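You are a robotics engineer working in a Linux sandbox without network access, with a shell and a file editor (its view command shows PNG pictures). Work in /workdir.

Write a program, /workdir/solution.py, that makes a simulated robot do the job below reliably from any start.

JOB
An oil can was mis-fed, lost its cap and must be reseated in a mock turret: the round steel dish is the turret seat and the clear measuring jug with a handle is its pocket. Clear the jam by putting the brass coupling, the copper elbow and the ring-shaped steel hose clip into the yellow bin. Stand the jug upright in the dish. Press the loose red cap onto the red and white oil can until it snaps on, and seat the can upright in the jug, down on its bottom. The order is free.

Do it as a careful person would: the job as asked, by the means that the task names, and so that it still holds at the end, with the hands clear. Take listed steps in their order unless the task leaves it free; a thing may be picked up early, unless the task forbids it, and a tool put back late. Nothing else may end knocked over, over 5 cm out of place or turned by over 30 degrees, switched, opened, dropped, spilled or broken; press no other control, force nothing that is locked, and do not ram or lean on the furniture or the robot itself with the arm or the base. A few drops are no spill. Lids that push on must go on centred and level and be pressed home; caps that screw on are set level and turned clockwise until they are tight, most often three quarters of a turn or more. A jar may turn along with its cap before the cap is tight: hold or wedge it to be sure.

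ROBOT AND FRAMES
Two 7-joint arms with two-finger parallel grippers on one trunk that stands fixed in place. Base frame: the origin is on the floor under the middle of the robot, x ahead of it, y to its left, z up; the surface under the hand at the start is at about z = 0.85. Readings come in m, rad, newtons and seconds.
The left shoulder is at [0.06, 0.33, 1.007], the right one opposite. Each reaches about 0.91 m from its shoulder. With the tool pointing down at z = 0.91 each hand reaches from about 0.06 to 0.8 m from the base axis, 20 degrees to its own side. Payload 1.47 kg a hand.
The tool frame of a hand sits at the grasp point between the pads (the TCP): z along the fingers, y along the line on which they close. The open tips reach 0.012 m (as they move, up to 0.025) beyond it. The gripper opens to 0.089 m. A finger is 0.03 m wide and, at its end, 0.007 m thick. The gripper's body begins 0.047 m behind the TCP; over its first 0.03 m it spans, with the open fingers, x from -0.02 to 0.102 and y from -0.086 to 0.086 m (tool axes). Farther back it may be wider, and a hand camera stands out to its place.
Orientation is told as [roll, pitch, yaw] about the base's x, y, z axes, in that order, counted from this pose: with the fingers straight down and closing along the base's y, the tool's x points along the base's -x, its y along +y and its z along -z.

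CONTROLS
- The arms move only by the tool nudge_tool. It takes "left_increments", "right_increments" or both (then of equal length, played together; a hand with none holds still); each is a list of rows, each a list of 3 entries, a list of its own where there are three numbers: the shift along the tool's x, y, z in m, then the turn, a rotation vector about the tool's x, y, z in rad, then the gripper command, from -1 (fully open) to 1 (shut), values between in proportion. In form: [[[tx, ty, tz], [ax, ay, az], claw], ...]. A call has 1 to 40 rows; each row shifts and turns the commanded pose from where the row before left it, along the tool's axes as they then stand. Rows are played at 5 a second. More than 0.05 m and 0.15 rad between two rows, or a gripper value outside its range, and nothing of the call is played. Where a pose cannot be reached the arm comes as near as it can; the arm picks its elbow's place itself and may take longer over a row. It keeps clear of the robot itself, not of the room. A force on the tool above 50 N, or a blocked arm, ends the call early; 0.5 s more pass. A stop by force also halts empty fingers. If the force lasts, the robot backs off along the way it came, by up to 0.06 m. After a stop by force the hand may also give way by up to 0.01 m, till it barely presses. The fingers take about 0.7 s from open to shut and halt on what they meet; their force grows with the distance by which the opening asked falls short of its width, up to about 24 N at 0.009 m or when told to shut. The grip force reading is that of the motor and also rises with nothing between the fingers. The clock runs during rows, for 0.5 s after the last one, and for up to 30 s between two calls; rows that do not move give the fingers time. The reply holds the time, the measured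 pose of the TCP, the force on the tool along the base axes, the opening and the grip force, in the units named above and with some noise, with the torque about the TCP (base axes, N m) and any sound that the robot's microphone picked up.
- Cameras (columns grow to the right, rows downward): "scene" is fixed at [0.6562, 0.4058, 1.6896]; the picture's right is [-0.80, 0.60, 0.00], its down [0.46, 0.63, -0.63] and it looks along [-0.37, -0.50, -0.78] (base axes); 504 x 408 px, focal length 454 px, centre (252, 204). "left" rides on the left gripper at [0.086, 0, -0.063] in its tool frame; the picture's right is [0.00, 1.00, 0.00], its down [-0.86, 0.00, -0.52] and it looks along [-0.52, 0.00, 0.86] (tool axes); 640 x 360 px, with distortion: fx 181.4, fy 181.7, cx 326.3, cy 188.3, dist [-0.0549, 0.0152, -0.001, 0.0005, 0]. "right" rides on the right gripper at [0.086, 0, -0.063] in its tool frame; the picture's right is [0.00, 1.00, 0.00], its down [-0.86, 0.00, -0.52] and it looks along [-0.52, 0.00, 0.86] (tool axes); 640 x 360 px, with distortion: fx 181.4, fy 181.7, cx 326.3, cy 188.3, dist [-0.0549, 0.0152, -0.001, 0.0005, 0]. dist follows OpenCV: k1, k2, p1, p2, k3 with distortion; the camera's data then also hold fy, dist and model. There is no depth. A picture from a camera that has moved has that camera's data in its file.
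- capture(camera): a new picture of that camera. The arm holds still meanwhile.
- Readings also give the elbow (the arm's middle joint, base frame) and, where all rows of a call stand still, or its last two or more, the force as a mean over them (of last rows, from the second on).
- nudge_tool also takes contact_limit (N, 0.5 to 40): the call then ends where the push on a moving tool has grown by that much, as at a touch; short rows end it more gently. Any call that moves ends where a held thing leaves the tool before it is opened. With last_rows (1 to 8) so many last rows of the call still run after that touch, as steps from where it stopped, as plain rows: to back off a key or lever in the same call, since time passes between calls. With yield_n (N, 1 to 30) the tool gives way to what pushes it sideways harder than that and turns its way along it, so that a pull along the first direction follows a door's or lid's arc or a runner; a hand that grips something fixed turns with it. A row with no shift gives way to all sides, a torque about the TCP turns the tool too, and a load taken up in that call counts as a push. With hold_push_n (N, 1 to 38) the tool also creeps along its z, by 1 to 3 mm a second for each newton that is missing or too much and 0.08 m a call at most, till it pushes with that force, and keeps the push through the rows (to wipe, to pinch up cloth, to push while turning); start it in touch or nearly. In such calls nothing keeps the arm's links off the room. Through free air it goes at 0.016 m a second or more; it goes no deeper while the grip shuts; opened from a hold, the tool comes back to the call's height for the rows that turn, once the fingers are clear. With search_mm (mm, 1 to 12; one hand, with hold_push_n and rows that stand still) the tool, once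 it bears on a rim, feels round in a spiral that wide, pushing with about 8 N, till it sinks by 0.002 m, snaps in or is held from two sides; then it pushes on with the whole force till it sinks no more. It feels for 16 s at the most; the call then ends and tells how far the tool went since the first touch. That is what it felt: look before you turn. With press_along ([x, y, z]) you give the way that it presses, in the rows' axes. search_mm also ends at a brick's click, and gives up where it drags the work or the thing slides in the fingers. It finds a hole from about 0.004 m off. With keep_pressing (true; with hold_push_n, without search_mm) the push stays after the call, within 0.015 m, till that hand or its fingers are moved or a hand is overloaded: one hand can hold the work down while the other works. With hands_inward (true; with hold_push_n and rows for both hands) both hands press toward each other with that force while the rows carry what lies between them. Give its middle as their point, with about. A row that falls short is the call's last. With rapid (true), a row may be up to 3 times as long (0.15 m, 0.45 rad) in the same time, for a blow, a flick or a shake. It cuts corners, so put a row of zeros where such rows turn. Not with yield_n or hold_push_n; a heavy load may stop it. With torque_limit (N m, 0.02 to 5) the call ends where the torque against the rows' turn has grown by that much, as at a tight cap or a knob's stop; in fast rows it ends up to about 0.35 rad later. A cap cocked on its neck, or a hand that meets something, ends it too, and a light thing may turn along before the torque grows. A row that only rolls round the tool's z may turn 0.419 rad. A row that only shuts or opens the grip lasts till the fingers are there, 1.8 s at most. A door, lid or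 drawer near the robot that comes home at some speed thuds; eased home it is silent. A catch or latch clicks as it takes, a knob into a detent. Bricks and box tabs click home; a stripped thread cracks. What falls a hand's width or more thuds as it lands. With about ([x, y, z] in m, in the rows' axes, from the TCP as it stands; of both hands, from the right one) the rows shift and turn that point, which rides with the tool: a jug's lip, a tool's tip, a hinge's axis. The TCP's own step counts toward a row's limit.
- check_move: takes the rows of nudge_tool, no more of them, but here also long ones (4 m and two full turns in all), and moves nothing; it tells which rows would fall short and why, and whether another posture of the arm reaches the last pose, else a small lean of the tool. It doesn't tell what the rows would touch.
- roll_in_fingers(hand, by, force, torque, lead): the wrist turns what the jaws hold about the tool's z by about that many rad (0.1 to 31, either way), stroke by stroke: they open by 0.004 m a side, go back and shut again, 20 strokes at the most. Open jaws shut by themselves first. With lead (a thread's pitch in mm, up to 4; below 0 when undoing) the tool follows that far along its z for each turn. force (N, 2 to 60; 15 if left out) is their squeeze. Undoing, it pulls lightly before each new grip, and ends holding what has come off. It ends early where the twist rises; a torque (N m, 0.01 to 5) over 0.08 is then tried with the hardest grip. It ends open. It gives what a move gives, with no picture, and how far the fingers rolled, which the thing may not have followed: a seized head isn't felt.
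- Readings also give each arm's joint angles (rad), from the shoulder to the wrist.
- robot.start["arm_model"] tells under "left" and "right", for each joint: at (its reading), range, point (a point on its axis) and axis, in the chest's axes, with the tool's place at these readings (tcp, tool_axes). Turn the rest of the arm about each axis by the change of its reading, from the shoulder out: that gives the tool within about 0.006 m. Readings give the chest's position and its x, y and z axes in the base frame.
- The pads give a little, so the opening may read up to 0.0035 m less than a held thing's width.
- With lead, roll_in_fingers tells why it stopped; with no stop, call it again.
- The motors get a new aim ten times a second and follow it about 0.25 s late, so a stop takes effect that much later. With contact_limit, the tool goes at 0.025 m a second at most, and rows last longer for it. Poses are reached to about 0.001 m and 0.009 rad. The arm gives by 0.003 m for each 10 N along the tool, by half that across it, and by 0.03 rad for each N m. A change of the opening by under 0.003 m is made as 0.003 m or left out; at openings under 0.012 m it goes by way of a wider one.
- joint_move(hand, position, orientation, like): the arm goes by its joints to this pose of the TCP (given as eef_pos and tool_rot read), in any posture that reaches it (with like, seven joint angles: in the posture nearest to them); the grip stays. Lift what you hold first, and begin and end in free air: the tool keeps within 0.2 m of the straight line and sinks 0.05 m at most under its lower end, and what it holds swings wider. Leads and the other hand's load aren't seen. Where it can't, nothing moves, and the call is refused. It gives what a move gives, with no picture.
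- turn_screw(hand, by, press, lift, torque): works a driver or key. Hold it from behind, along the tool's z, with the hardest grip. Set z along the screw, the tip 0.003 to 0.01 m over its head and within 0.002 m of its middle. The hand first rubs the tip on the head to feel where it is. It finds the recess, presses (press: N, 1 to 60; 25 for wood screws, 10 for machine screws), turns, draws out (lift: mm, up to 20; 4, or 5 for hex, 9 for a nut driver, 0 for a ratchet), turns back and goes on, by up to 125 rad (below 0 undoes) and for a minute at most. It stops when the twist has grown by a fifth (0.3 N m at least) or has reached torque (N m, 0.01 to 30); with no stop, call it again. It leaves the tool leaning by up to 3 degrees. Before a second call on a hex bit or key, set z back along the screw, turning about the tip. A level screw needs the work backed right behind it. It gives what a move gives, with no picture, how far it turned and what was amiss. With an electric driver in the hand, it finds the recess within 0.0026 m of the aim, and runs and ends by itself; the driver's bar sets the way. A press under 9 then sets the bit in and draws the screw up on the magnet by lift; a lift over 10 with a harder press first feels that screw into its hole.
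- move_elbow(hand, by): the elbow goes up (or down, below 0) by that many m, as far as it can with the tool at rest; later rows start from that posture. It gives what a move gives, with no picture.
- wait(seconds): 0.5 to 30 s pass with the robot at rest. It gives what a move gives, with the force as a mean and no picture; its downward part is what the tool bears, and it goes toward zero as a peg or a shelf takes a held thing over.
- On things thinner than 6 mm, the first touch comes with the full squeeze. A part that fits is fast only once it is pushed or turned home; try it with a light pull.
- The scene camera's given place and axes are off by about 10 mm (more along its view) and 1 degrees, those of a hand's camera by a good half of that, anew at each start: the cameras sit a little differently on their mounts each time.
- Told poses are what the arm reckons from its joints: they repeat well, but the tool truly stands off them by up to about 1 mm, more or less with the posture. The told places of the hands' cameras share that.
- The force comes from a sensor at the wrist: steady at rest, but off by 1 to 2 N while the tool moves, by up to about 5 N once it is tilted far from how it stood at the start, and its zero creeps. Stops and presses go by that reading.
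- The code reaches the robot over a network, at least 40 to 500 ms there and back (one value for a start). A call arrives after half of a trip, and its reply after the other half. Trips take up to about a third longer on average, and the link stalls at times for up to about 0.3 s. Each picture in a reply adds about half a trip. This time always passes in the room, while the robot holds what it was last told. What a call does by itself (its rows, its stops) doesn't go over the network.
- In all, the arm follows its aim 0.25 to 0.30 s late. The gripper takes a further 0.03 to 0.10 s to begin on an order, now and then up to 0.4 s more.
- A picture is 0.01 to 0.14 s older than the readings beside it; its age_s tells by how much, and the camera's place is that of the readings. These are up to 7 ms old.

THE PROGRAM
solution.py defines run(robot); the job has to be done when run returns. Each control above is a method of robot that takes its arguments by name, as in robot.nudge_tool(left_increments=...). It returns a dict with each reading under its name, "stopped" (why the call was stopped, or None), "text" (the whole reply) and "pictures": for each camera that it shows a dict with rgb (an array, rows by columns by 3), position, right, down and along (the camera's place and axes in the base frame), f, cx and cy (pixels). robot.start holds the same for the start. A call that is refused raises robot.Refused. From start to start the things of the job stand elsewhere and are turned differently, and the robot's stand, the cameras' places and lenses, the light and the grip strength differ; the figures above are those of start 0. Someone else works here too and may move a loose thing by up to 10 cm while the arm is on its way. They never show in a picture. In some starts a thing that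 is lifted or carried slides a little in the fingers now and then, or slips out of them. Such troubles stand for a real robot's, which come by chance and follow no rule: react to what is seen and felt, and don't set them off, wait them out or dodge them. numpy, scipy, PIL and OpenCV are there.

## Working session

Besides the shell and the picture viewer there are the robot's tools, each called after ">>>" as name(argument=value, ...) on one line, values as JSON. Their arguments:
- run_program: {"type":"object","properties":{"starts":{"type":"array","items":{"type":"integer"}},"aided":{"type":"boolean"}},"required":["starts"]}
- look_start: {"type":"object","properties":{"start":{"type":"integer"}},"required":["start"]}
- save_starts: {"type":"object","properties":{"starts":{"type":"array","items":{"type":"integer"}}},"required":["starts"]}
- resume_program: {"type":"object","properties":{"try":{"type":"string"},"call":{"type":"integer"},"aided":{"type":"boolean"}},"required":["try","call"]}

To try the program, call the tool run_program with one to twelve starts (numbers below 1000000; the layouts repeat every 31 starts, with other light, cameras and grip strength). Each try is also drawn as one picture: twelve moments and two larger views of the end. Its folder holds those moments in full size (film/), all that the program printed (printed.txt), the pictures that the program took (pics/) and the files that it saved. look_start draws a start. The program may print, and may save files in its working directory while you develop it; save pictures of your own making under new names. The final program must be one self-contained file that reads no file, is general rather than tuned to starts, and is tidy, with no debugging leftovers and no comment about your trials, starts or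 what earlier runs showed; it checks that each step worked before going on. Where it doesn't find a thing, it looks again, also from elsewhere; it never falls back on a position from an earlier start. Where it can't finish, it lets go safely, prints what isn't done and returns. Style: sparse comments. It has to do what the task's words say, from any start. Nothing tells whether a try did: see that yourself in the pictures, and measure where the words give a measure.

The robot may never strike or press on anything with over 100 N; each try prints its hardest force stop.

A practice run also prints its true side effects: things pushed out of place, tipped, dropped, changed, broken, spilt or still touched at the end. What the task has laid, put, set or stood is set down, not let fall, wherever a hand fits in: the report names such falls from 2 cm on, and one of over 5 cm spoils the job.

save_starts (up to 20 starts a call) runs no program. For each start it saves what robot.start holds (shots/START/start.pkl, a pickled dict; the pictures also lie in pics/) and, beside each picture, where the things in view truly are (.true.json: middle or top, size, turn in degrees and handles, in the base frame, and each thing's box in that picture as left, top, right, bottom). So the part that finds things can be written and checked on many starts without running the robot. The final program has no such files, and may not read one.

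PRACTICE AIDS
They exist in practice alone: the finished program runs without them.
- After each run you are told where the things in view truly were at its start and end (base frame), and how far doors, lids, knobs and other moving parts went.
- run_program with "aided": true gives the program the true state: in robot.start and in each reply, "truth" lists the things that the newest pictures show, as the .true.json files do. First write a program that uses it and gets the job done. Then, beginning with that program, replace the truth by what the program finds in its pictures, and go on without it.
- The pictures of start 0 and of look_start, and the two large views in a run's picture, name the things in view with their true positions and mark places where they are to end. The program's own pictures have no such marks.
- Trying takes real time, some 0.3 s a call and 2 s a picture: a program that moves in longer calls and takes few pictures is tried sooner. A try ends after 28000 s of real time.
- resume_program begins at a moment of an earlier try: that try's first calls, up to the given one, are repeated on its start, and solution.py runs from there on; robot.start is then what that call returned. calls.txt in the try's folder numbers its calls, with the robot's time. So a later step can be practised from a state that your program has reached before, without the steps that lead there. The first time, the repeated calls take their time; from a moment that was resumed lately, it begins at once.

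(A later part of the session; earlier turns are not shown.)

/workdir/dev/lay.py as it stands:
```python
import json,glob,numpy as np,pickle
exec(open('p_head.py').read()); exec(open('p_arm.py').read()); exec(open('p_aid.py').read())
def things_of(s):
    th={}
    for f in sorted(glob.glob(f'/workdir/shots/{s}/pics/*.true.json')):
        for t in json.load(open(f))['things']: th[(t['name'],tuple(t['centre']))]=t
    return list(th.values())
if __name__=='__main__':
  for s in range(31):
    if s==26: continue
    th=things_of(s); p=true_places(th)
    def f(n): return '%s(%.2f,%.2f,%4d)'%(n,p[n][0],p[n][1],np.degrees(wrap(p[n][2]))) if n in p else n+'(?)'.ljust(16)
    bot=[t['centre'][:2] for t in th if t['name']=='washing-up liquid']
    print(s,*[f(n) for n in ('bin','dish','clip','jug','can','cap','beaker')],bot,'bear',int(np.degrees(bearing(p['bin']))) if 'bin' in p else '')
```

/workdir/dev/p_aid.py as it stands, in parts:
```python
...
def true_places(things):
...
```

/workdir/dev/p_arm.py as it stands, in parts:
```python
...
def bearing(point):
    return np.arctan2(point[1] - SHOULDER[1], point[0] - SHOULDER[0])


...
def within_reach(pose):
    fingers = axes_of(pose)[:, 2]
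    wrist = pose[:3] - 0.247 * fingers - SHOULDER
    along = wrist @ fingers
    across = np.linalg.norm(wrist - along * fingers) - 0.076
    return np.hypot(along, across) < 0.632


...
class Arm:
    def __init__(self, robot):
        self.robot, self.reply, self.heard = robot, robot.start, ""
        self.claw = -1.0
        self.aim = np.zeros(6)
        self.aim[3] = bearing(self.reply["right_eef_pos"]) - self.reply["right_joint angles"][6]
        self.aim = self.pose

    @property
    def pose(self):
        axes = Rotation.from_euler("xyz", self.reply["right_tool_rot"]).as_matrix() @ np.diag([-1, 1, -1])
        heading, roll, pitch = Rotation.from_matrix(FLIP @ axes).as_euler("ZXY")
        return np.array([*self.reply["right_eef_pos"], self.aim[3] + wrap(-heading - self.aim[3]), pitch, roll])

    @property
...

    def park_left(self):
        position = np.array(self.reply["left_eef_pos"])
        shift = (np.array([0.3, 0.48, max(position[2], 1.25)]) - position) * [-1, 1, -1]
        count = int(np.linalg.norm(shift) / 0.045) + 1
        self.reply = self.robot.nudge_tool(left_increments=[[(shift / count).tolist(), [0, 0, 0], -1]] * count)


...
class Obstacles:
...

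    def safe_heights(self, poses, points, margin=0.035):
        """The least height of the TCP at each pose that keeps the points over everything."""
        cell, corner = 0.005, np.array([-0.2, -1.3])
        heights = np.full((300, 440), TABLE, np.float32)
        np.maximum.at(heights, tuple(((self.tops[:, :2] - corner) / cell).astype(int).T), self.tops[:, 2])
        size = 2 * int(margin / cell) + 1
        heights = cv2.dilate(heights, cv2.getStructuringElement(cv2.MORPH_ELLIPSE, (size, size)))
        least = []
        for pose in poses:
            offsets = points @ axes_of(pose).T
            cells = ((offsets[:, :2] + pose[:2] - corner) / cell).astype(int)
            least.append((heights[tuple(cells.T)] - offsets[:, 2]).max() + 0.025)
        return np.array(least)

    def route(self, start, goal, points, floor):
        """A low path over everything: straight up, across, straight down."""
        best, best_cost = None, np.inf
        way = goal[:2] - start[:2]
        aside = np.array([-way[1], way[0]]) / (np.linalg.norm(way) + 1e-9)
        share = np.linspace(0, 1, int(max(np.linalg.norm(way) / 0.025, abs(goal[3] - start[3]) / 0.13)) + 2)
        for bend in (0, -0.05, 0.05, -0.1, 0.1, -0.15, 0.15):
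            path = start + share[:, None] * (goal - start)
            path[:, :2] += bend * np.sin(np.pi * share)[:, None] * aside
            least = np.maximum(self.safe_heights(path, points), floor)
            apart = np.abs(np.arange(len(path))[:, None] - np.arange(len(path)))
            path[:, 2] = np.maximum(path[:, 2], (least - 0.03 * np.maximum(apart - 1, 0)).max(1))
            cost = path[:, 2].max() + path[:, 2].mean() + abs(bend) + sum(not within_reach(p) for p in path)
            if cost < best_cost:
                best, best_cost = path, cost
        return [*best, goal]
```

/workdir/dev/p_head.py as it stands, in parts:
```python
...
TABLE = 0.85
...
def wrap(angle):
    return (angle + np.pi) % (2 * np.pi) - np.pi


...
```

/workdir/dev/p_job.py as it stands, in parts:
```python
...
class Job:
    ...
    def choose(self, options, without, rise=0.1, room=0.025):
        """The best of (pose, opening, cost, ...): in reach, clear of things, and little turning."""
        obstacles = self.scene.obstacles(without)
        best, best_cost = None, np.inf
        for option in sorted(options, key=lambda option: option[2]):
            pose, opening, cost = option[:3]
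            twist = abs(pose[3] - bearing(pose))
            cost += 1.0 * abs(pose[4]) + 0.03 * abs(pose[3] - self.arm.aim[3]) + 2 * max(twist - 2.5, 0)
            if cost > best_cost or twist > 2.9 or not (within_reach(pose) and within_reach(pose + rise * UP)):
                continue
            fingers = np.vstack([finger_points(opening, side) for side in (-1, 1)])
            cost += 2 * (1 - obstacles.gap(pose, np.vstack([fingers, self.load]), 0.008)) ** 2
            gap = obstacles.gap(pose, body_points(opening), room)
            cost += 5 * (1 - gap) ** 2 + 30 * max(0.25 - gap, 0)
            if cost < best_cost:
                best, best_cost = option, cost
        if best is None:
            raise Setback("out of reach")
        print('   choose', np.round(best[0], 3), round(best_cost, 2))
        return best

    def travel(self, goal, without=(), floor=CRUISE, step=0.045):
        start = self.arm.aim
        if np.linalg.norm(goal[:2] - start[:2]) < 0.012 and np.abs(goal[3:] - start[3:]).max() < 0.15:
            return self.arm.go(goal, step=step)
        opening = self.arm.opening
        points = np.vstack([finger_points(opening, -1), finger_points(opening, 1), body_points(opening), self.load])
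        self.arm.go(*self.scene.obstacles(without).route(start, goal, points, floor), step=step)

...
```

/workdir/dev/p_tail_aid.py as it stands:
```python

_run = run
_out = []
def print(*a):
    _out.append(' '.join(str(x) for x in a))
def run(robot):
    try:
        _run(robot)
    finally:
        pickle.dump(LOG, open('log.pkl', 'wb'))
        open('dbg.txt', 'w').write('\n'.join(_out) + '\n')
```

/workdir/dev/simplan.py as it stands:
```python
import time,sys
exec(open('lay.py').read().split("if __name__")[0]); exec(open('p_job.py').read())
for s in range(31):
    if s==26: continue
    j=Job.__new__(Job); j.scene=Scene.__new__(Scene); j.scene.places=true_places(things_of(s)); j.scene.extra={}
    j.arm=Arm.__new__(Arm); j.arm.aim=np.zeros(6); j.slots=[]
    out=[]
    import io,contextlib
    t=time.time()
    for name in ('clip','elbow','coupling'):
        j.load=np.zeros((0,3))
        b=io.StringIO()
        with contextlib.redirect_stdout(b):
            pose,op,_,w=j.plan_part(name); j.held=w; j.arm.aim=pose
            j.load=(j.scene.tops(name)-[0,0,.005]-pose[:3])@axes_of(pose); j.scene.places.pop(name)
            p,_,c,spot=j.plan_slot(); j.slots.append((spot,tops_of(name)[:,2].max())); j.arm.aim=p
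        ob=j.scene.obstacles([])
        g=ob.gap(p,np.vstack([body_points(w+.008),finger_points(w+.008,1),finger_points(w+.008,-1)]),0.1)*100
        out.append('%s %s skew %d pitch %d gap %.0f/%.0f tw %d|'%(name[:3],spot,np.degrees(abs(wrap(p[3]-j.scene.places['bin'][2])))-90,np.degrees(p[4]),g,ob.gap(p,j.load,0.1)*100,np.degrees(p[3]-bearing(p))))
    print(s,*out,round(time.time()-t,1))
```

>>> run_program(starts=[1,3,4,6,8,10,12,20], aided=true)

```text
start 1: the program ran to its end; ended at 185 s after 89 calls; force stops 0; side effects: none; picture: runs/007_start1/film.png
truly, at the start (base frame, m): fluxed brass coupling middle [0.327, -0.151, 0.878], turned 0.0 degrees; parts bin middle [0.302, -0.349, 0.912], turned -175.0 degrees; copper elbow middle [0.327, -0.093, 0.876], turned 0.0 degrees; hose clip middle [0.551, -0.244, 0.856], turned -145.0 degrees; measuring jug middle [0.32, 0.159, 0.922], turned 10.0 degrees; steel parts dish middle [0.327, -0.121, 0.871], turned 0.0 degrees; penetrating oil can middle [0.483, 0.129, 0.931], turned -79.0 degrees; copper pipe offcut middle [0.33, -0.365, 0.862], turned 92.0 degrees; copper pipe offcut middle [0.312, -0.378, 0.862], turned 95.0 degrees; copper pipe offcut middle [0.279, -0.369, 0.862], turned 98.0 degrees; lid middle [0.31, 0.0, 0.873], turned 0.0 degrees; parts bin middle [0.56, -0.528, 0.912], turned -90.0 degrees; washer middle [0.567, -0.499, 0.855], turned 0.0 degrees; washer middle [0.511, -0.53, 0.855], turned 0.0 degrees
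truly, at the end (base frame, m): fluxed brass coupling middle [0.337, -0.305, 0.878], turned 4.0 degrees; parts bin middle [0.302, -0.349, 0.912], turned -175.0 degrees; copper elbow middle [0.253, -0.302, 0.866], turned 83.0 degrees; hose clip middle [0.334, -0.298, 0.86], turned -53.0 degrees; measuring jug middle [0.341, -0.118, 0.936], turned 11.0 degrees; steel parts dish middle [0.327, -0.121, 0.871], turned 0.0 degrees; penetrating oil can middle [0.33, -0.122, 0.949], turned -78.0 degrees; lid middle [0.33, -0.122, 1.021], turned 1.0 degrees; copper pipe offcut middle [0.331, -0.367, 0.862], turned 91.0 degrees; copper pipe offcut middle [0.279, -0.369, 0.862], turned 98.0 degrees; copper pipe offcut middle [0.312, -0.378, 0.862], turned 95.0 degrees; washing-up liquid middle [0.62, 0.04, 0.962], turned -90.0 degrees; kitchen scale tare button middle [0.334, 0.425, 0.869], slid to -0.0 (shut 0.0, open 0.002); lab beaker middle [0.698, -0.068, 0.897], turned 0.0 degrees; kitchen scale middle [0.42, 0.48, 0.859], turned -90.0 degrees
truly, parts that move: kitchen scale tare button slides from 0 (shut) to 2 (open) mm: -0 at the start, -0 to -0 on the way, -0 at the end

start 3: the program ran to its end; ended at 166 s after 88 calls; force stops 0; side effects: none; picture: runs/007_start3/film.png
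truly, at the start (base frame, m): fluxed brass coupling middle [0.457, -0.201, 0.878], turned -167.0 degrees; parts bin middle [0.467, -0.44, 0.912], turned 90.0 degrees; copper elbow middle [0.47, -0.257, 0.876], turned -167.0 degrees; hose clip middle [0.636, -0.182, 0.856], turned 161.0 degrees; measuring jug middle [0.446, 0.118, 0.922], turned -105.0 degrees; steel parts dish middle [0.464, -0.23, 0.871], turned -167.0 degrees; penetrating oil can middle [0.512, -0.04, 0.931], turned 82.0 degrees; washing-up liquid middle [0.67, -0.01, 0.962], turned -90.0 degrees; lid middle [0.36, -0.05, 0.873], turned 0.0 degrees
truly, at the end (base frame, m): fluxed brass coupling middle [0.506, -0.48, 0.878], turned 97.0 degrees; parts bin middle [0.467, -0.44, 0.912], turned 90.0 degrees; copper elbow middle [0.515, -0.411, 0.866], turned 166.0 degrees; hose clip middle [0.518, -0.477, 0.86], turned 178.0 degrees; measuring jug middle [0.46, -0.244, 0.936], turned -105.0 degrees; steel parts dish middle [0.464, -0.23, 0.871], turned -167.0 degrees; penetrating oil can middle [0.465, -0.229, 0.949], turned 82.0 degrees; lid middle [0.465, -0.229, 1.021], turned -1.0 degrees; washing-up liquid middle [0.67, -0.01, 0.962], turned -90.0 degrees; kitchen scale tare button middle [0.384, 0.375, 0.869], slid to -0.0 (shut 0.0, open 0.002); lab beaker middle [0.795, -0.15, 0.897], turned 0.0 degrees; kitchen scale middle [0.47, 0.43, 0.859], turned -90.0 degrees
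truly, parts that move: kitchen scale tare button slides from 0 (shut) to 2 (open) mm: -0 at the start, -0 to -0 on the way, -0 at the end

start 4: the program ran to its end; ended at 171 s after 89 calls; force stops 0; side effects: none; picture: runs/007_start4/film.png
truly, at the start (base frame, m): fluxed brass coupling middle [0.381, -0.285, 0.878], turned -19.0 degrees; parts bin middle [0.419, -0.49, 0.912], turned 90.0 degrees; copper elbow middle [0.4, -0.23, 0.876], turned -19.0 degrees; hose clip middle [0.574, -0.257, 0.856], turned -168.0 degrees; measuring jug middle [0.456, 0.108, 0.922], turned -63.0 degrees; steel parts dish middle [0.391, -0.257, 0.871], turned -19.0 degrees; penetrating oil can middle [0.54, -0.178, 0.931], turned 99.0 degrees; lid middle [0.41, -0.1, 0.873], turned 0.0 degrees
truly, at the end (base frame, m): fluxed brass coupling middle [0.457, -0.452, 0.878], turned 90.0 degrees; parts bin middle [0.419, -0.49, 0.912], turned 90.0 degrees; copper elbow middle [0.468, -0.522, 0.866], turned -177.0 degrees; hose clip middle [0.469, -0.454, 0.86], turned -177.0 degrees; measuring jug middle [0.394, -0.27, 0.936], turned -62.0 degrees; steel parts dish middle [0.391, -0.257, 0.871], turned -18.0 degrees; penetrating oil can middle [0.388, -0.258, 0.949], turned 99.0 degrees; lid middle [0.388, -0.258, 1.021], turned 0.0 degrees; copper pipe offcut middle [0.401, -0.465, 0.862], turned 3.0 degrees; copper pipe offcut middle [0.385, -0.497, 0.862], turned -1.0 degrees; copper pipe offcut middle [0.397, -0.517, 0.862], turned -3.0 degrees; washing-up liquid middle [0.72, -0.06, 0.962], turned -90.0 degrees; lab beaker middle [0.747, -0.2, 0.897], turned 0.0 degrees; kitchen scale tare button middle [0.434, 0.325, 0.869], slid to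 -0.0 (shut 0.0, open 0.002)
truly, parts that move: kitchen scale tare button slides from 0 (shut) to 2 (open) mm: -0 at the start, -0 to -0 on the way, -0 at the end

start 6: the program ran to its end; ended at 164 s after 88 calls; force stops 0; side effects: none; picture: runs/007_start6/film.png
truly, at the start (base frame, m): fluxed brass coupling middle [0.364, -0.291, 0.878], turned 140.0 degrees; parts bin middle [0.376, -0.555, 0.912], turned -175.0 degrees; copper elbow middle [0.327, -0.335, 0.876], turned 140.0 degrees; hose clip middle [0.525, -0.412, 0.856], turned -94.0 degrees; measuring jug middle [0.406, 0.16, 0.922], turned -115.0 degrees; steel parts dish middle [0.345, -0.314, 0.871], turned 140.0 degrees; penetrating oil can middle [0.545, -0.162, 0.931], turned -141.0 degrees; lid middle [0.36, -0.05, 0.873], turned 0.0 degrees
truly, at the end (base frame, m): fluxed brass coupling middle [0.41, -0.513, 0.878], turned -177.0 degrees; parts bin middle [0.376, -0.555, 0.912], turned -175.0 degrees; copper elbow middle [0.344, -0.522, 0.866], turned -87.0 degrees; hose clip middle [0.406, -0.505, 0.86], turned -51.0 degrees; measuring jug middle [0.337, -0.327, 0.936], turned -115.0 degrees; steel parts dish middle [0.345, -0.314, 0.871], turned 140.0 degrees; penetrating oil can middle [0.341, -0.315, 0.949], turned -140.0 degrees; lid middle [0.341, -0.315, 1.021], turned 1.0 degrees; copper pipe offcut middle [0.405, -0.573, 0.862], turned 92.0 degrees; copper pipe offcut middle [0.354, -0.582, 0.862], turned 97.0 degrees; copper pipe offcut middle [0.386, -0.584, 0.862], turned 95.0 degrees; kitchen scale tare button middle [0.384, 0.375, 0.869], slid to -0.0 (shut 0.0, open 0.002); kitchen scale middle [0.47, 0.43, 0.859], turned -90.0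 degrees
truly, parts that move: kitchen scale tare button slides from 0 (shut) to 2 (open) mm: -0 at the start, -0 to -0 on the way, -0 at the end

start 8: the program ran to its end; ended at 158 s after 84 calls; force stops 0; side effects: oil spray/cap is still touched; picture: runs/007_start8/film.png
truly, at the start (base frame, m): fluxed brass coupling middle [0.403, -0.327, 0.878], turned -1.0 degrees; parts bin middle [0.35, -0.59, 0.912], turned 165.0 degrees; copper elbow middle [0.403, -0.269, 0.876], turned -1.0 degrees; hose clip middle [0.583, -0.397, 0.856], turned -75.0 degrees; measuring jug middle [0.474, 0.102, 0.922], turned 99.0 degrees; steel parts dish middle [0.403, -0.297, 0.871], turned -1.0 degrees; penetrating oil can middle [0.587, -0.049, 0.931], turned 168.0 degrees; lid middle [0.36, -0.05, 0.873], turned 0.0 degrees; washing-up liquid middle [0.67, -0.01, 0.962], turned -90.0 degrees
truly, at the end (base frame, m): fluxed brass coupling middle [0.398, -0.561, 0.879], turned -18.0 degrees; parts bin middle [0.35, -0.59, 0.912], turned 164.0 degrees; copper elbow middle [0.331, -0.548, 0.866], turned -80.0 degrees; hose clip middle [0.392, -0.55, 0.86], turned 44.0 degrees; measuring jug middle [0.402, -0.283, 0.936], turned 98.0 degrees; steel parts dish middle [0.403, -0.297, 0.871], turned -1.0 degrees; penetrating oil can middle [0.587, -0.05, 1.079], turned 168.0 degrees; lid middle [0.586, -0.05, 1.151], turned 60.0 degrees; washing-up liquid middle [0.67, -0.01, 0.962], turned -90.0 degrees; lab beaker middle [0.748, -0.228, 0.897], turned 0.0 degrees; funnel middle [0.69, 0.19, 0.912], turned 30.0 degrees; kitchen scale tare button middle [0.384, 0.375, 0.869], slid to -0.0 (shut 0.0, open 0.002); kitchen scale middle [0.47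, 0.43, 0.859], turned -90.0 degrees
truly, parts that move: kitchen scale tare button slides from 0 (shut) to 2 (open) mm: -0 at the start, -0 to -0 on the way, -0 at the end

start 10: the program ran to its end; ended at 183 s after 90 calls; force stops 0; side effects: none; picture: runs/007_start10/film.png
truly, at the start (base frame, m): fluxed brass coupling middle [0.319, -0.341, 0.878], turned -151.0 degrees; parts bin middle [0.306, -0.606, 0.912], turned 94.0 degrees; copper elbow middle [0.348, -0.391, 0.876], turned -151.0 degrees; hose clip middle [0.531, -0.472, 0.856], turned 2.0 degrees; measuring jug middle [0.44, 0.161, 0.922], turned -79.0 degrees; steel parts dish middle [0.334, -0.367, 0.871], turned -151.0 degrees; penetrating oil can middle [0.396, -0.042, 0.931], turned 11.0 degrees; lid middle [0.31, -0.05, 0.873], turned 0.0 degrees; washing-up liquid middle [0.62, -0.01, 0.962], turned -90.0 degrees
truly, at the end (base frame, m): fluxed brass coupling middle [0.358, -0.638, 0.878], turned 94.0 degrees; parts bin middle [0.306, -0.606, 0.912], turned 94.0 degrees; copper elbow middle [0.355, -0.557, 0.867], turned -11.0 degrees; hose clip middle [0.35, -0.642, 0.86], turned 5.0 degrees; measuring jug middle [0.338, -0.381, 0.936], turned -79.0 degrees; steel parts dish middle [0.334, -0.367, 0.871], turned -150.0 degrees; penetrating oil can middle [0.335, -0.366, 0.949], turned 11.0 degrees; lid middle [0.335, -0.366, 1.021], turned 0.0 degrees; copper pipe offcut middle [0.287, -0.582, 0.862], turned 7.0 degrees; copper pipe offcut middle [0.276, -0.615, 0.862], turned 4.0 degrees; copper pipe offcut middle [0.289, -0.635, 0.862], turned 1.0 degrees; kitchen scale tare button middle [0.334, 0.375, 0.869], slid to -0.0 (shut 0.0, open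 0.002); kitchen scale middle [0.42, 0.43, 0.859], turned -90.0 degrees
truly, parts that move: kitchen scale tare button slides from 0 (shut) to 2 (open) mm: -0 at the start, -0 to -0 on the way, -0 at the end

start 12: the program ran to its end; ended at 239 s after 110 calls; force stops 0; side effects: none; picture: runs/007_start12/film.png
truly, at the start (base frame, m): fluxed brass coupling middle [0.432, -0.319, 0.878], turned 107.0 degrees; parts bin middle [0.393, -0.582, 0.912], turned -26.0 degrees; copper elbow middle [0.376, -0.336, 0.876], turned 107.0 degrees; hose clip middle [0.566, -0.348, 0.856], turned 79.0 degrees; measuring jug middle [0.51, 0.054, 0.922], turned 14.0 degrees; steel parts dish middle [0.403, -0.328, 0.871], turned 107.0 degrees; penetrating oil can middle [0.685, -0.432, 0.931], turned -150.0 degrees; lid middle [0.41, -0.1, 0.873], turned 0.0 degrees; copper pipe offcut middle [0.4, -0.552, 0.862], turned -116.0 degrees; copper pipe offcut middle [0.423, -0.577, 0.862], turned -113.0 degrees
truly, at the end (base frame, m): fluxed brass coupling middle [0.344, -0.603, 0.878], turned -10.0 degrees; parts bin middle [0.393, -0.582, 0.912], turned -26.0 degrees; copper elbow middle [0.394, -0.631, 0.866], turned 50.0 degrees; hose clip middle [0.335, -0.611, 0.86], turned -119.0 degrees; measuring jug middle [0.417, -0.325, 0.936], turned 14.0 degrees; steel parts dish middle [0.403, -0.328, 0.871], turned 107.0 degrees; penetrating oil can middle [0.406, -0.33, 0.949], turned -149.0 degrees; lid middle [0.406, -0.33, 1.021], turned 2.0 degrees; copper pipe offcut middle [0.378, -0.549, 0.862], turned -119.0 degrees; copper pipe offcut middle [0.4, -0.552, 0.862], turned -116.0 degrees; copper pipe offcut middle [0.423, -0.577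, 0.862], turned -113.0 degrees; kitchen scale tare button middle [0.434, 0.325, 0.869], slid to -0.0 (shut 0.0, open 0.002)
truly, parts that move: kitchen scale tare button slides from 0 (shut) to 2 (open) mm: -0 at the start, -0 to -0 on the way, -0 at the end

start 20: the program crashed; ended at 98 s after 47 calls; force stops 0; side effects: none; picture: runs/007_start20/film.png
truly, at the start (base frame, m): fluxed brass coupling middle [0.352, -0.177, 0.878], turned -91.0 degrees; parts bin middle [0.322, -0.397, 0.912], turned 7.0 degrees; copper elbow middle [0.41, -0.179, 0.876], turned -91.0 degrees; hose clip middle [0.45, -0.353, 0.856], turned 166.0 degrees; measuring jug middle [0.478, 0.152, 0.922], turned -103.0 degrees; steel parts dish middle [0.382, -0.178, 0.871], turned -91.0 degrees; penetrating oil can middle [0.595, -0.119, 0.931], turned -34.0 degrees; lid middle [0.36, -0.05, 0.873], turned 0.0 degrees
truly, at the end (base frame, m): fluxed brass coupling middle [0.351, -0.181, 0.877], turned -83.0 degrees; parts bin middle [0.342, -0.379, 0.912], turned 8.0 degrees; copper elbow middle [0.389, -0.412, 0.866], turned 8.0 degrees; hose clip middle [0.317, -0.434, 0.86], turned 126.0 degrees; measuring jug middle [0.478, 0.152, 0.922], turned -103.0 degrees; steel parts dish middle [0.382, -0.178, 0.871], turned -91.0 degrees; penetrating oil can middle [0.595, -0.119, 0.931], turned -34.0 degrees; copper pipe offcut middle [0.363, -0.358, 0.862], turned -79.0 degrees; copper pipe offcut middle [0.327, -0.351, 0.862], turned -82.0 degrees; copper pipe offcut middle [0.311, -0.365, 0.862], turned -84.0 degrees; lid middle [0.36, -0.05, 0.873], turned 0.0 degrees; kitchen scale tare button middle [0.384, 0.375, 0.869], slid to -0.0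 (shut 0.0, open 0.002); parts bin middle [0.61, -0.572, 0.912], turned -90.0 degrees; kitchen scale middle [0.47, 0.43, 0.859], turned -90.0 degrees
truly, parts that move: kitchen scale tare button slides from 0 (shut) to 2 (open) mm: -0 at the start, -0 to -0 on the way, -0 at the end
Traceback (most recent call last):
  File "solution.py", line 586, in run
    step()
    ~~~~^^
  File "solution.py", line 581, in <lambda>
    steps = [(n, lambda n=n: self.clear(n)) for n in ("clip", "elbow", "coupling")]
                             ~~~~~~~~~~^^^
  File "solution.py", line 468, in clear
    pose, opening, _, spot = self.approach("bin", self.plan_slot, lambda p: p + 0.16 * UP, floor=TABLE, step=0.035)
                             ~~~~~~~~~~~~~^^^^^^^^^^^^^^^^^^^^^^^^^^^^^^^^^^^^^^^^^^^^^^^^^^^^^^^^^^^^^^^^^^^^^^^^^
  File "solution.py", line 405, in approach
    self.travel(hover(pose), **travel)
    ~~~~~~~~~~~^^^^^^^^^^^^^^^^^^^^^^^
  File "solution.py", line 397, in travel
    self.arm.go(*self.scene.obstacles(without).route(start, goal, points, floor), step=step)
    ~~~~~~~~~~~^^^^^^^^^^^^^^^^^^^^^^^^^^^^^^^^^^^^^^^^^^^^^^^^^^^^^^^^^^^^^^^^^^^^^^^^^^^^^
  File "solution.py", line 168, in go
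    arrived = self.move(*poses, step=step)
  File "solution.py", line 161, in move
    if not self.play(rows[first:first + 40], **options):
           ~~~~~~~~~^^^^^^^^^^^^^^^^^^^^^^^^^^^^^^^^^^^
  File "solution.py", line 335, in _watch
    return _play(self, rows, **o)
  File "solution.py", line 145, in play
    raise Slipped("it slipped out of the fingers")
<run_path>.Slipped: it slipped out of the fingers

During handling of the above exception, another exception occurred:

Traceback (most recent call last):
  File "solution.py", line 617, in run
    _run(robot)
    ~~~~^^^^^^^
  File "solution.py", line 609, in run
    Job(robot).run()
    ~~~~~~~~~~~~~~^^
  File "solution.py", line 597, in run
    self.survey()
    ~~~~~~~~~~~^^
  File "solution.py", line 603, in survey
    self.arm.go(hand_pose((x, y, TABLE + 0.3), np.radians(heading)))
    ~~~~~~~~~~~^^^^^^^^^^^^^^^^^^^^^^^^^^^^^^^^^^^^^^^^^^^^^^^^^^^^^
  File "solution.py", line 172, in go
    raise Setback(self.reply["stopped"] or "the arm fell short")
<run_path>.Setback: the arm fell short
```

```bash
cd /workdir/runs; for s in 1 3 4 6 8 10 12 20; do echo == $s; grep -v "choose\|press\|STEP" 007_start$s/dbg.txt | cut -c1-260; done
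```

```text
== 1
   bin stop [ 0.05  -0.038] [ 0.0007  0.0005 -0.0013  0.0031  0.0031 -0.0019] [0.3, 0.3, -0.5]
   bin stop [0.05  0.038] [-0.0003  0.0003 -0.0016 -0.001   0.0021  0.0019] [0.1, 0.2, 0.6]
   bin stop [ 0.04  -0.038] [ 0.0002 -0.0007  0.0143 -0.001  -0.0019  0.0029] [0.4, 0.1, -0.6]
   jug weight 1.9 0.0059
   jug stop True [ 0.     -0.0004  0.0002 -0.0002 -0.003  -0.002 ] [0.1, 0.1, -1.8]
   cap touch [-0.0002  0.0004  0.0011 -0.0018  0.      0.001 ] [0.3, -0.5, -0.2]
   can weight 2.8
   can stop True [ 0.002   0.0006 -0.0028  0.0002  0.      0.001 ] [0.2, 0.3, -3.2]
== 3
   bin stop [ 0.05  -0.038] [ 0.0005 -0.0001  0.0025  0.0067  0.0021 -0.0029] [-0.2, 0.0, 0.3]
   bin stop [0.05  0.038] [ 0.0011  0.      0.0022 -0.0052  0.0021  0.001 ] [0.3, -0.1, 0.0]
   bin stop [ 0.04  -0.038] [ 0.     -0.0011  0.0138  0.0036 -0.0049  0.002 ] [0.4, -0.3, 0.4]
   jug weight 1.5 0.0061
   jug stop True [-0.0005  0.0002 -0.0001  0.0005 -0.007   0.002 ] [0.4, -0.3, -1.4]
   cap touch [ 0.0005  0.0005  0.0015 -0.001   0.001  -0.002 ] [-0.7, -0.7, 0.7]
   can weight 2.7
   can stop True [ 0.001   0.0008 -0.0029 -0.      0.004   0.    ] [0.2, -0.2, -3.1]
== 4
   bin stop [0.05  0.038] [ 0.0008  0.001   0.0112  0.0052 -0.0039 -0.002 ] [-0.1, 0.3, -0.4]
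   bin stop [ 0.05  -0.025] [-0.0011 -0.0006 -0.0009 -0.0018 -0.0039  0.    ] [0.1, -0.2, 0.4]
   bin stop [0.04  0.038] [-0.0006  0.0004  0.0105 -0.0065  0.0001  0.0029] [0.3, 0.2, 0.3]
   jug weight 2.0 0.0061
   jug stop True [-0.0006 -0.0008 -0.      0.0088  0.002  -0.    ] [-0.4, 0.5, -0.2]
   cap touch [ 0.0004 -0.0007  0.001  -0.002   0.001   0.    ] [-0.2, 0.2, 0.3]
   can weight 3.0
   can stop True [ 0.0009 -0.0004 -0.003  -0.      0.      0.002 ] [0.0, 0.2, -2.7]
== 6
   bin stop [ 0.05  -0.038] [ 0.0009  0.0007 -0.0004  0.0008  0.0031 -0.0029] [0.0, -0.1, -0.3]
   bin stop [0.04  0.038] [ 0.0004 -0.0009  0.0035 -0.0007  0.0001 -0.0019] [0.1, 0.0, -0.4]
   bin stop [ 0.04  -0.038] [ 0.0008 -0.0001  0.0141  0.0009 -0.0019 -0.0019] [0.3, -0.3, -0.7]
   jug weight 1.6 0.0059
   jug stop True [-0.0012  0.0004 -0.0001 -0.0002  0.002  -0.004 ] [0.4, 0.0, 0.2]
   cap touch [0.0001 0.0008 0.0006 0.     0.002  0.002 ] [-0.2, 0.2, 1.1]
   can weight 3.1
   can stop True [ 0.0003  0.0001 -0.0026 -0.     -0.002  -0.002 ] [0.4, -0.2, -2.7]
== 8
   bin stop [ 0.05  -0.025] [ 0.0016 -0.0009 -0.0015 -0.0018  0.0001  0.    ] [-0.5, 0.3, 0.4]
   bin stop [0.03  0.038] [-0.0005  0.0006  0.0088  0.0005 -0.0019  0.    ] [-0.1, -0.5, 0.7]
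   bin stop [ 0.04  -0.038] [ 0.0002 -0.0001  0.0103  0.0035 -0.0019 -0.0049] [-0.3, 0.3, 1.0]
   jug weight 1.8 0.0059
   jug stop True [ 0.0001 -0.0003  0.0006  0.0018 -0.002   0.002 ] [-0.3, 0.1, -0.5]
   cap touch [ 0.0004 -0.0002  0.0009 -0.0052 -0.      0.002 ] [-0.1, 0.0, 0.0]
   can weight 3.3
SETBACK can the arm fell short 154.8 None [ 0.586 -0.049  1.152 -0.273  0.003  0.009] 0.0653
[{'name': 'fluxed brass coupling', 'centre': [0.398, -0.561, 0.879], 'size': [0.052, 0.031, 0.027], 'yaw': -18.0, 'tilt': 5, 'foot_top_z': [0.863, 0.895]}, {'name': 'penetrating oil can', 'centre': [0.587, -0.05, 1.079], 'size': [0.066, 0.066, 0.162], 'yaw': 1
== 10
   bin stop [ 0.04  -0.038] [ 0.0008 -0.0004  0.01    0.0027 -0.0019 -0.0029] [0.1, 0.4, 1.2]
   bin stop [0.05  0.038] [-0.0002  0.     -0.002  -0.0048 -0.0019  0.0019] [0.0, 0.1, 0.4]
   bin stop [ 0.05  -0.038] [-0.0005  0.0002  0.013  -0.0001  0.0031 -0.0019] [0.0, 0.5, -0.3]
   jug weight 2.2 0.006
   jug stop True [ 0.0003 -0.0005  0.0011 -0.0017  0.004   0.002 ] [0.3, -0.1, 0.1]
   cap touch [-0.0007  0.0007  0.001   0.      0.      0.    ] [0.4, 0.2, 1.1]
   can weight 3.1999999999999997
   can stop True [ 0.001  -0.0001 -0.0026 -0.002   0.001  -0.002 ] [0.3, -0.7, -2.3]
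== 12
   bin stop [ 0.05  -0.038] [ 0.0009 -0.0015 -0.0046  0.0034  0.0001  0.0019] [0.5, -0.5, 0.4]
   bin stop [0.05  0.038] [ 0.0004  0.0005  0.0011 -0.0033  0.0031  0.0029] [-0.2, 0.5, -0.6]
SETBACK coupling it slipped out of the fingers 102.7 stopped in row 5 (right hand): the held thing left the tool; the commanded pose is now the measured one [ 0.426 -0.337  0.977 -1.402  0.016  0.   ] 0.0
[{'name': 'fluxed brass coupling', 'centre': [0.431, -0.321, 0.878], 'size': [0.052, 0.031, 0.027], 'yaw': 103.0, 'tilt': 0, 'foot_top_z': [0.864, 0.891]}]
   bin stop [ 0.04  -0.038] [-0.0001 -0.0011  0.0095 -0.      0.0001  0.    ] [0.8, -0.8, -1.2]
   jug weight 1.7999999999999998 0.0059
   jug stop True [ 0.0006 -0.0008 -0.0003  0.0002  0.002  -0.002 ] [0.4, -0.2, 0.1]
   cap touch [-0.0006  0.0009  0.0008  0.0004 -0.005   0.002 ] [0.6, -0.1, 1.0]
   can weight 2.9
   can stop True [ 0.0006  0.0001 -0.0031 -0.      0.      0.    ] [0.3, 0.2, -2.5]
== 20
   bin stop [ 0.05  -0.038] [ 0.0001 -0.0004  0.0117  0.0038  0.0021 -0.001 ] [0.2, 0.0, -0.2]
   bin stop [0.05  0.025] [ 0.0007 -0.0002  0.     -0.0016  0.0051 -0.    ] [0.0, -0.1, -0.1]
SETBACK coupling it slipped out of the fingers 86.5 stopped in row 7 (right hand): the held thing left the tool; the commanded pose is now the measured one [ 3.450e-01 -2.090e-01  1.033e+00 -5.275e+00  3.200e-02  5.000e-03] 0.0
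[{'name': 'fluxed brass coupling', 'centre': [0.351, -0.181, 0.877], 'size': [0.052, 0.031, 0.027], 'yaw': -83.0, 'tilt': 61, 'foot_top_z': [0.857, 0.898]}]
   WATCH elbow [ 0.369 -0.43   0.866] -> [ 0.389 -0.412  0.866] t 96.7 hand [ 0.38 -0.3   1.12]
   WATCH clip [ 0.297 -0.451  0.86 ] -> [ 0.317 -0.434  0.86 ] t 96.7 hand [ 0.38 -0.3   1.12]
```

View /workdir/runs/007_start20/film.png

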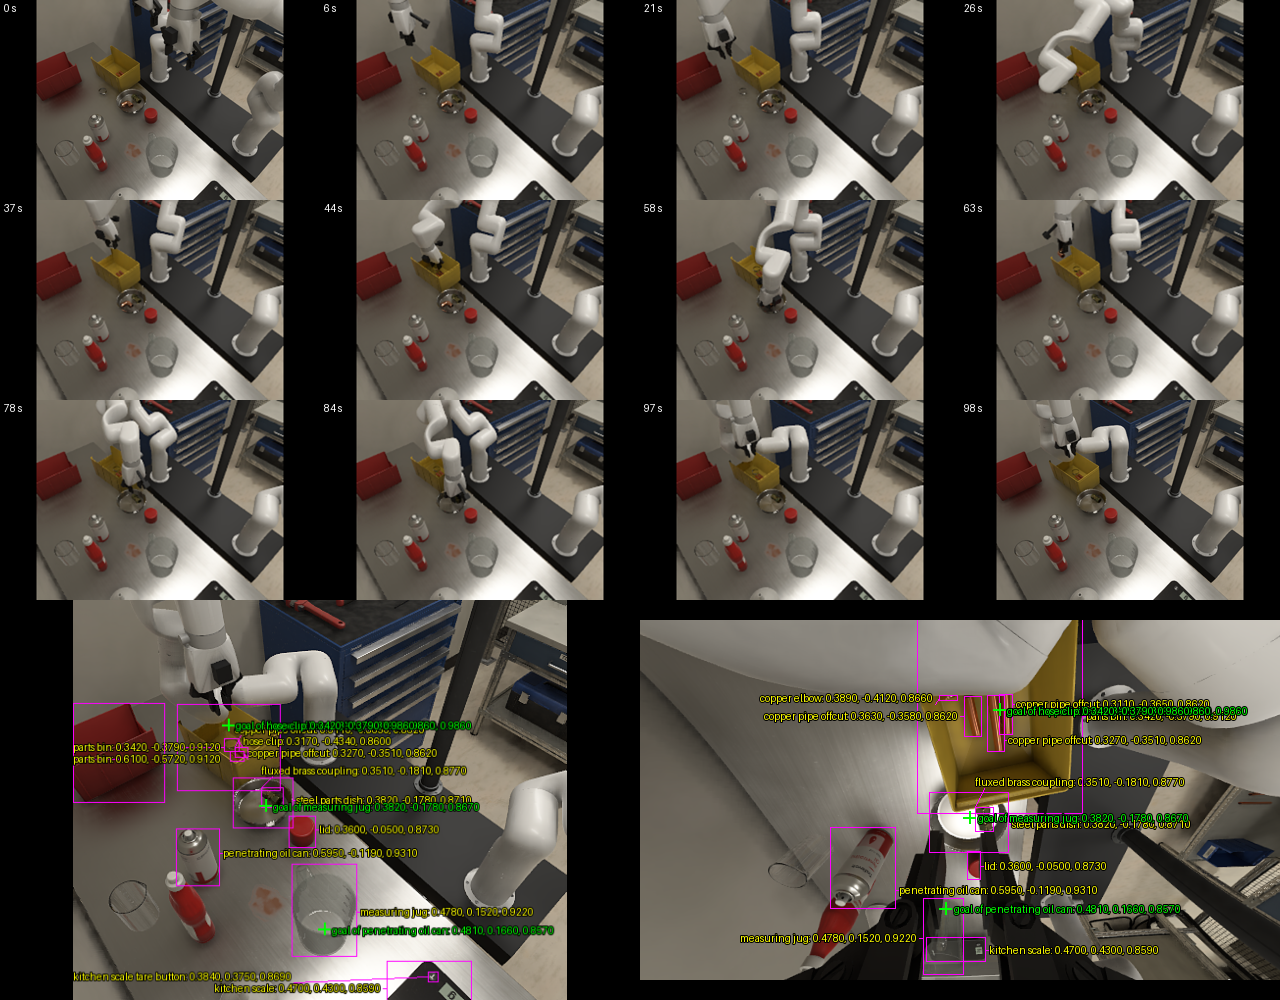

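```bash
cd /workdir/dev; cat > creep.py <<'EOF'
import pickle,glob
exec(open('p_head.py').read()); exec(open('p_arm.py').read())
for f in sorted(glob.glob('../runs/00[6-9]_start*/log.pkl')):
    L=pickle.load(open(f,'rb')); prev=None; out=[]
    for l in L:
        if l['tag']=='bin':
            n={'clip':'hose clip','elbow':'copper elbow','coupling':'fluxed brass coupling'}.get(prev)
            t=[t for t in l['truth'] if t['name']==n]
            if t:
                A=Rotation.from_euler("xyz", l['r']["right_tool_rot"]).as_matrix() @ np.diag([-1, 1, -1])
                out.append('%s %s w%.4f f%.0f'%(prev[:3],np.round((np.array(t[0]['centre'])-l['r']['right_eef_pos'])@A*1000).astype(int),l['r']['right_width'],l['r']['right_gripper_force']))
        else: prev=l['tag']
    print(f[8:19],*out,'minelbow',min(l['r']['right_elbow'][2] for l in L))
EOF
python3 creep.py; cat ../runs/007_start12/calls.txt | sed -n 36,50p | cut -c1-200
```

```text
006_start0/ cli [ 2  2 19] w0.0422 f24 elb [-5  0 15] w0.0477 f24 cou [ 0  1 13] w0.0522 f24 minelbow 1.091
006_start1/ cli [-4  1 19] w0.0400 f27 elb [ 7  1 15] w0.0459 f28 cou [-1  0 17] w0.0308 f28 minelbow 1.1139
006_start14 cli [-5  0 21] w0.0420 f28 elb [-4  0 16] w0.0475 f27 cou [-2  0 16] w0.0308 f28 minelbow 1.2011
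006_start2/ cli [-5 -1 23] w0.0400 f28 elb [-5 -1 14] w0.0460 f28 cou [ 1  0 17] w0.0308 f27 minelbow 1.1669
007_start1/ cli [-4  1 19] w0.0400 f28 elb [ 7  1 16] w0.0459 f28 cou [ 0 -1 17] w0.0308 f28 minelbow 1.0622
007_start10 cli [ 3  0 20] w0.0421 f21 elb [ 8  1 16] w0.0460 f21 cou [-1  0 18] w0.0307 f21 minelbow 1.1311
007_start12 cli [ 2  1 18] w0.0403 f28 elb [-12  -2  15] w0.0459 f27 cou [-1  0 16] w0.0307 f28 minelbow 1.0739
007_start20 cli [-7  1 25] w0.0400 f21 elb [ 18 -12  25] w0.0244 f21 minelbow 1.1188
007_start3/ cli [-4 -1 18] w0.0403 f27 elb [-8 -1 15] w0.0455 f28 cou [ 1  0 16] w0.0307 f28 minelbow 1.2228
007_start4/ cli [ 1 -2 29] w0.0401 f28 elb [ 5  2 16] w0.0459 f28 cou [ 1  0 16] w0.0309 f28 minelbow 1.1651
007_start6/ cli [-5  2 19] w0.0399 f28 elb [-5 -2 17] w0.0459 f28 cou [-1  1 17] w0.0307 f28 minelbow 1.143
007_start8/ cli [ 4  2 19] w0.0416 f28 elb [-4  0 16] w0.0475 f28 cou [ 1 -1 16] w0.0307 f28 minelbow 1.1879
36 90.8 s nudge_tool
37 94.9 s nudge_tool
38 95.2 s capture
39 96.5 s nudge_tool
40 99.1 s nudge_tool
41 100.9 s nudge_tool
42 102.7 s nudge_tool
43 105.5 s wait
44 105.8 s capture
45 107.4 s nudge_tool
46 113.5 s nudge_tool
47 113.8 s capture
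48 116.2 s nudge_tool
49 116.5 s capture
50 119.0 s nudge_tool
```

```bash
cd /workdir/dev; cat > moved.py <<'EOF'
import pickle,glob,sys
exec(open('lay.py').read().split("if __name__")[0])
for f in sorted(glob.glob(sys.argv[1]+'/log.pkl')):
    s=int(f.split('start')[1].split('/')[0])%31
    L=pickle.load(open(f,'rb')); p0=true_places(things_of(s)); out=[]
    for i,l in enumerate(L[:7]):
        p=true_places(l['truth'])
        for n in p:
            if n in p0 and np.linalg.norm(p[n][:2]-p0[n][:2])>0.004 and not (n=='bin' and p[n][0]>0.55): out.append((i,n,np.round(p[n]-p0[n],3)))
    print(f[8:19],out)
EOF
python3 moved.py "../runs/00[5-9]_start*"
```

```text
005_start0/ []
005_start1/ []
005_start14 []
006_start0/ []
006_start1/ []
006_start14 []
006_start2/ []
007_start1/ []
007_start10 []
007_start12 []
007_start20 []
007_start3/ []
007_start4/ []
007_start6/ []
007_start8/ []
```

```bash
cd /workdir/dev; python3 - <<'EOF'
s=open('p_arm.py').read()
s=s.replace('''        self.aim = np.zeros(6)
        self.aim[3] = bearing(self.reply["right_eef_pos"]) - self.reply["right_joint angles"][6]
        self.aim = self.pose
''','''        self.aim = self.pose
''')
s=s.replace('''        return np.array([*self.reply["right_eef_pos"], self.aim[3] + wrap(-heading - self.aim[3]), pitch, roll])
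''','''        roughly = bearing(self.reply["right_eef_pos"]) - self.reply["right_joint angles"][6]
        return np.array([*self.reply["right_eef_pos"], roughly + wrap(-heading - roughly), pitch, roll])
''')
s=s.replace('''    def park_left(self):''','''    def raise_elbow(self):
        if self.reply["right_elbow"][2] < TABLE + 0.3:
            self.reply = self.robot.move_elbow(hand="right", by=0.15)

    def park_left(self):''')
s=s.replace("def safe_heights(self, poses, points, margin=0.035):","def safe_heights(self, poses, points, margin):")
s=s.replace('''        for bend in (0, -0.05, 0.05, -0.1, 0.1, -0.15, 0.15):''','''        for margin, bend in product((0.035, 0.02, 0.01), (0, -0.05, 0.05, -0.1, 0.1, -0.15, 0.15)):
            if 10 * (0.035 - margin) + abs(bend) + 2 * min(start[2], goal[2]) > best_cost:
                continue''')
s=s.replace("self.safe_heights(path, points), floor","self.safe_heights(path, points, margin), floor")
s=s.replace('''            cost = path[:, 2].max() + path[:, 2].mean() + abs(bend) + sum(not within_reach(p) for p in path)
''','''            cost = (path[:, 2].max() + path[:, 2].mean() + 10 * (0.035 - margin) + abs(bend)
                    + sum(not within_reach(pose) for pose in path))
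''')
open('p_arm.py','w').write(s)
s=open('p_job.py').read()
s=s.replace("2 * max(twist - 2.5, 0)","4 * max(twist - 2.4, 0)").replace("twist > 2.9","twist > 2.8")
s=s.replace("        opening = self.arm.opening\n        points =","        self.arm.raise_elbow()\n        opening = self.arm.opening\n        points =")
open('p_job.py','w').write(s)
EOF
python3 simplan.py | sed -n '2p;9p;16p;21p;28p'; cat p_head.py p_arm.py p_aid.py p_job.py p_tail_aid.py > ../solution.py
```

```text
1 cli [ 0.05  -0.038] skew -14 pitch 13 gap 10/13 tw 13| elb [ 0.04  -0.025] skew 0 pitch 13 gap 8/13 tw 0| cou [0.06  0.038] skew -14 pitch 13 gap 9/4 tw 159| 0.7
8 cli [ 0.05  -0.038] skew -15 pitch 13 gap 10/13 tw 33| elb [ 0.04  -0.025] skew 0 pitch 13 gap 8/13 tw 20| cou [0.04  0.038] skew 15 pitch 13 gap 11/4 tw -141| 0.6
15 cli [ 0.05  -0.038] skew -14 pitch 13 gap 10/13 tw 51| elb [0.04  0.025] skew 0 pitch 13 gap 8/13 tw -136| cou [ 0.04  -0.038] skew 0 pitch 13 gap 14/4 tw 37| 0.8
20 cli [ 0.05  -0.038] skew -15 pitch 13 gap 10/18 tw -131| elb [0.05  0.038] skew -14 pitch 13 gap 12/0 tw 12| cou [ 0.04  -0.038] skew -15 pitch 13 gap 11/4 tw -132| 1.0
28 cli [ 0.04  -0.038] skew 0 pitch 13 gap 13/5 tw 11| elb [ 0.05  -0.038] skew -14 pitch 13 gap 9/9 tw 25| cou [0.04  0.038] skew 14 pitch 13 gap 11/4 tw -150| 0.6
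```

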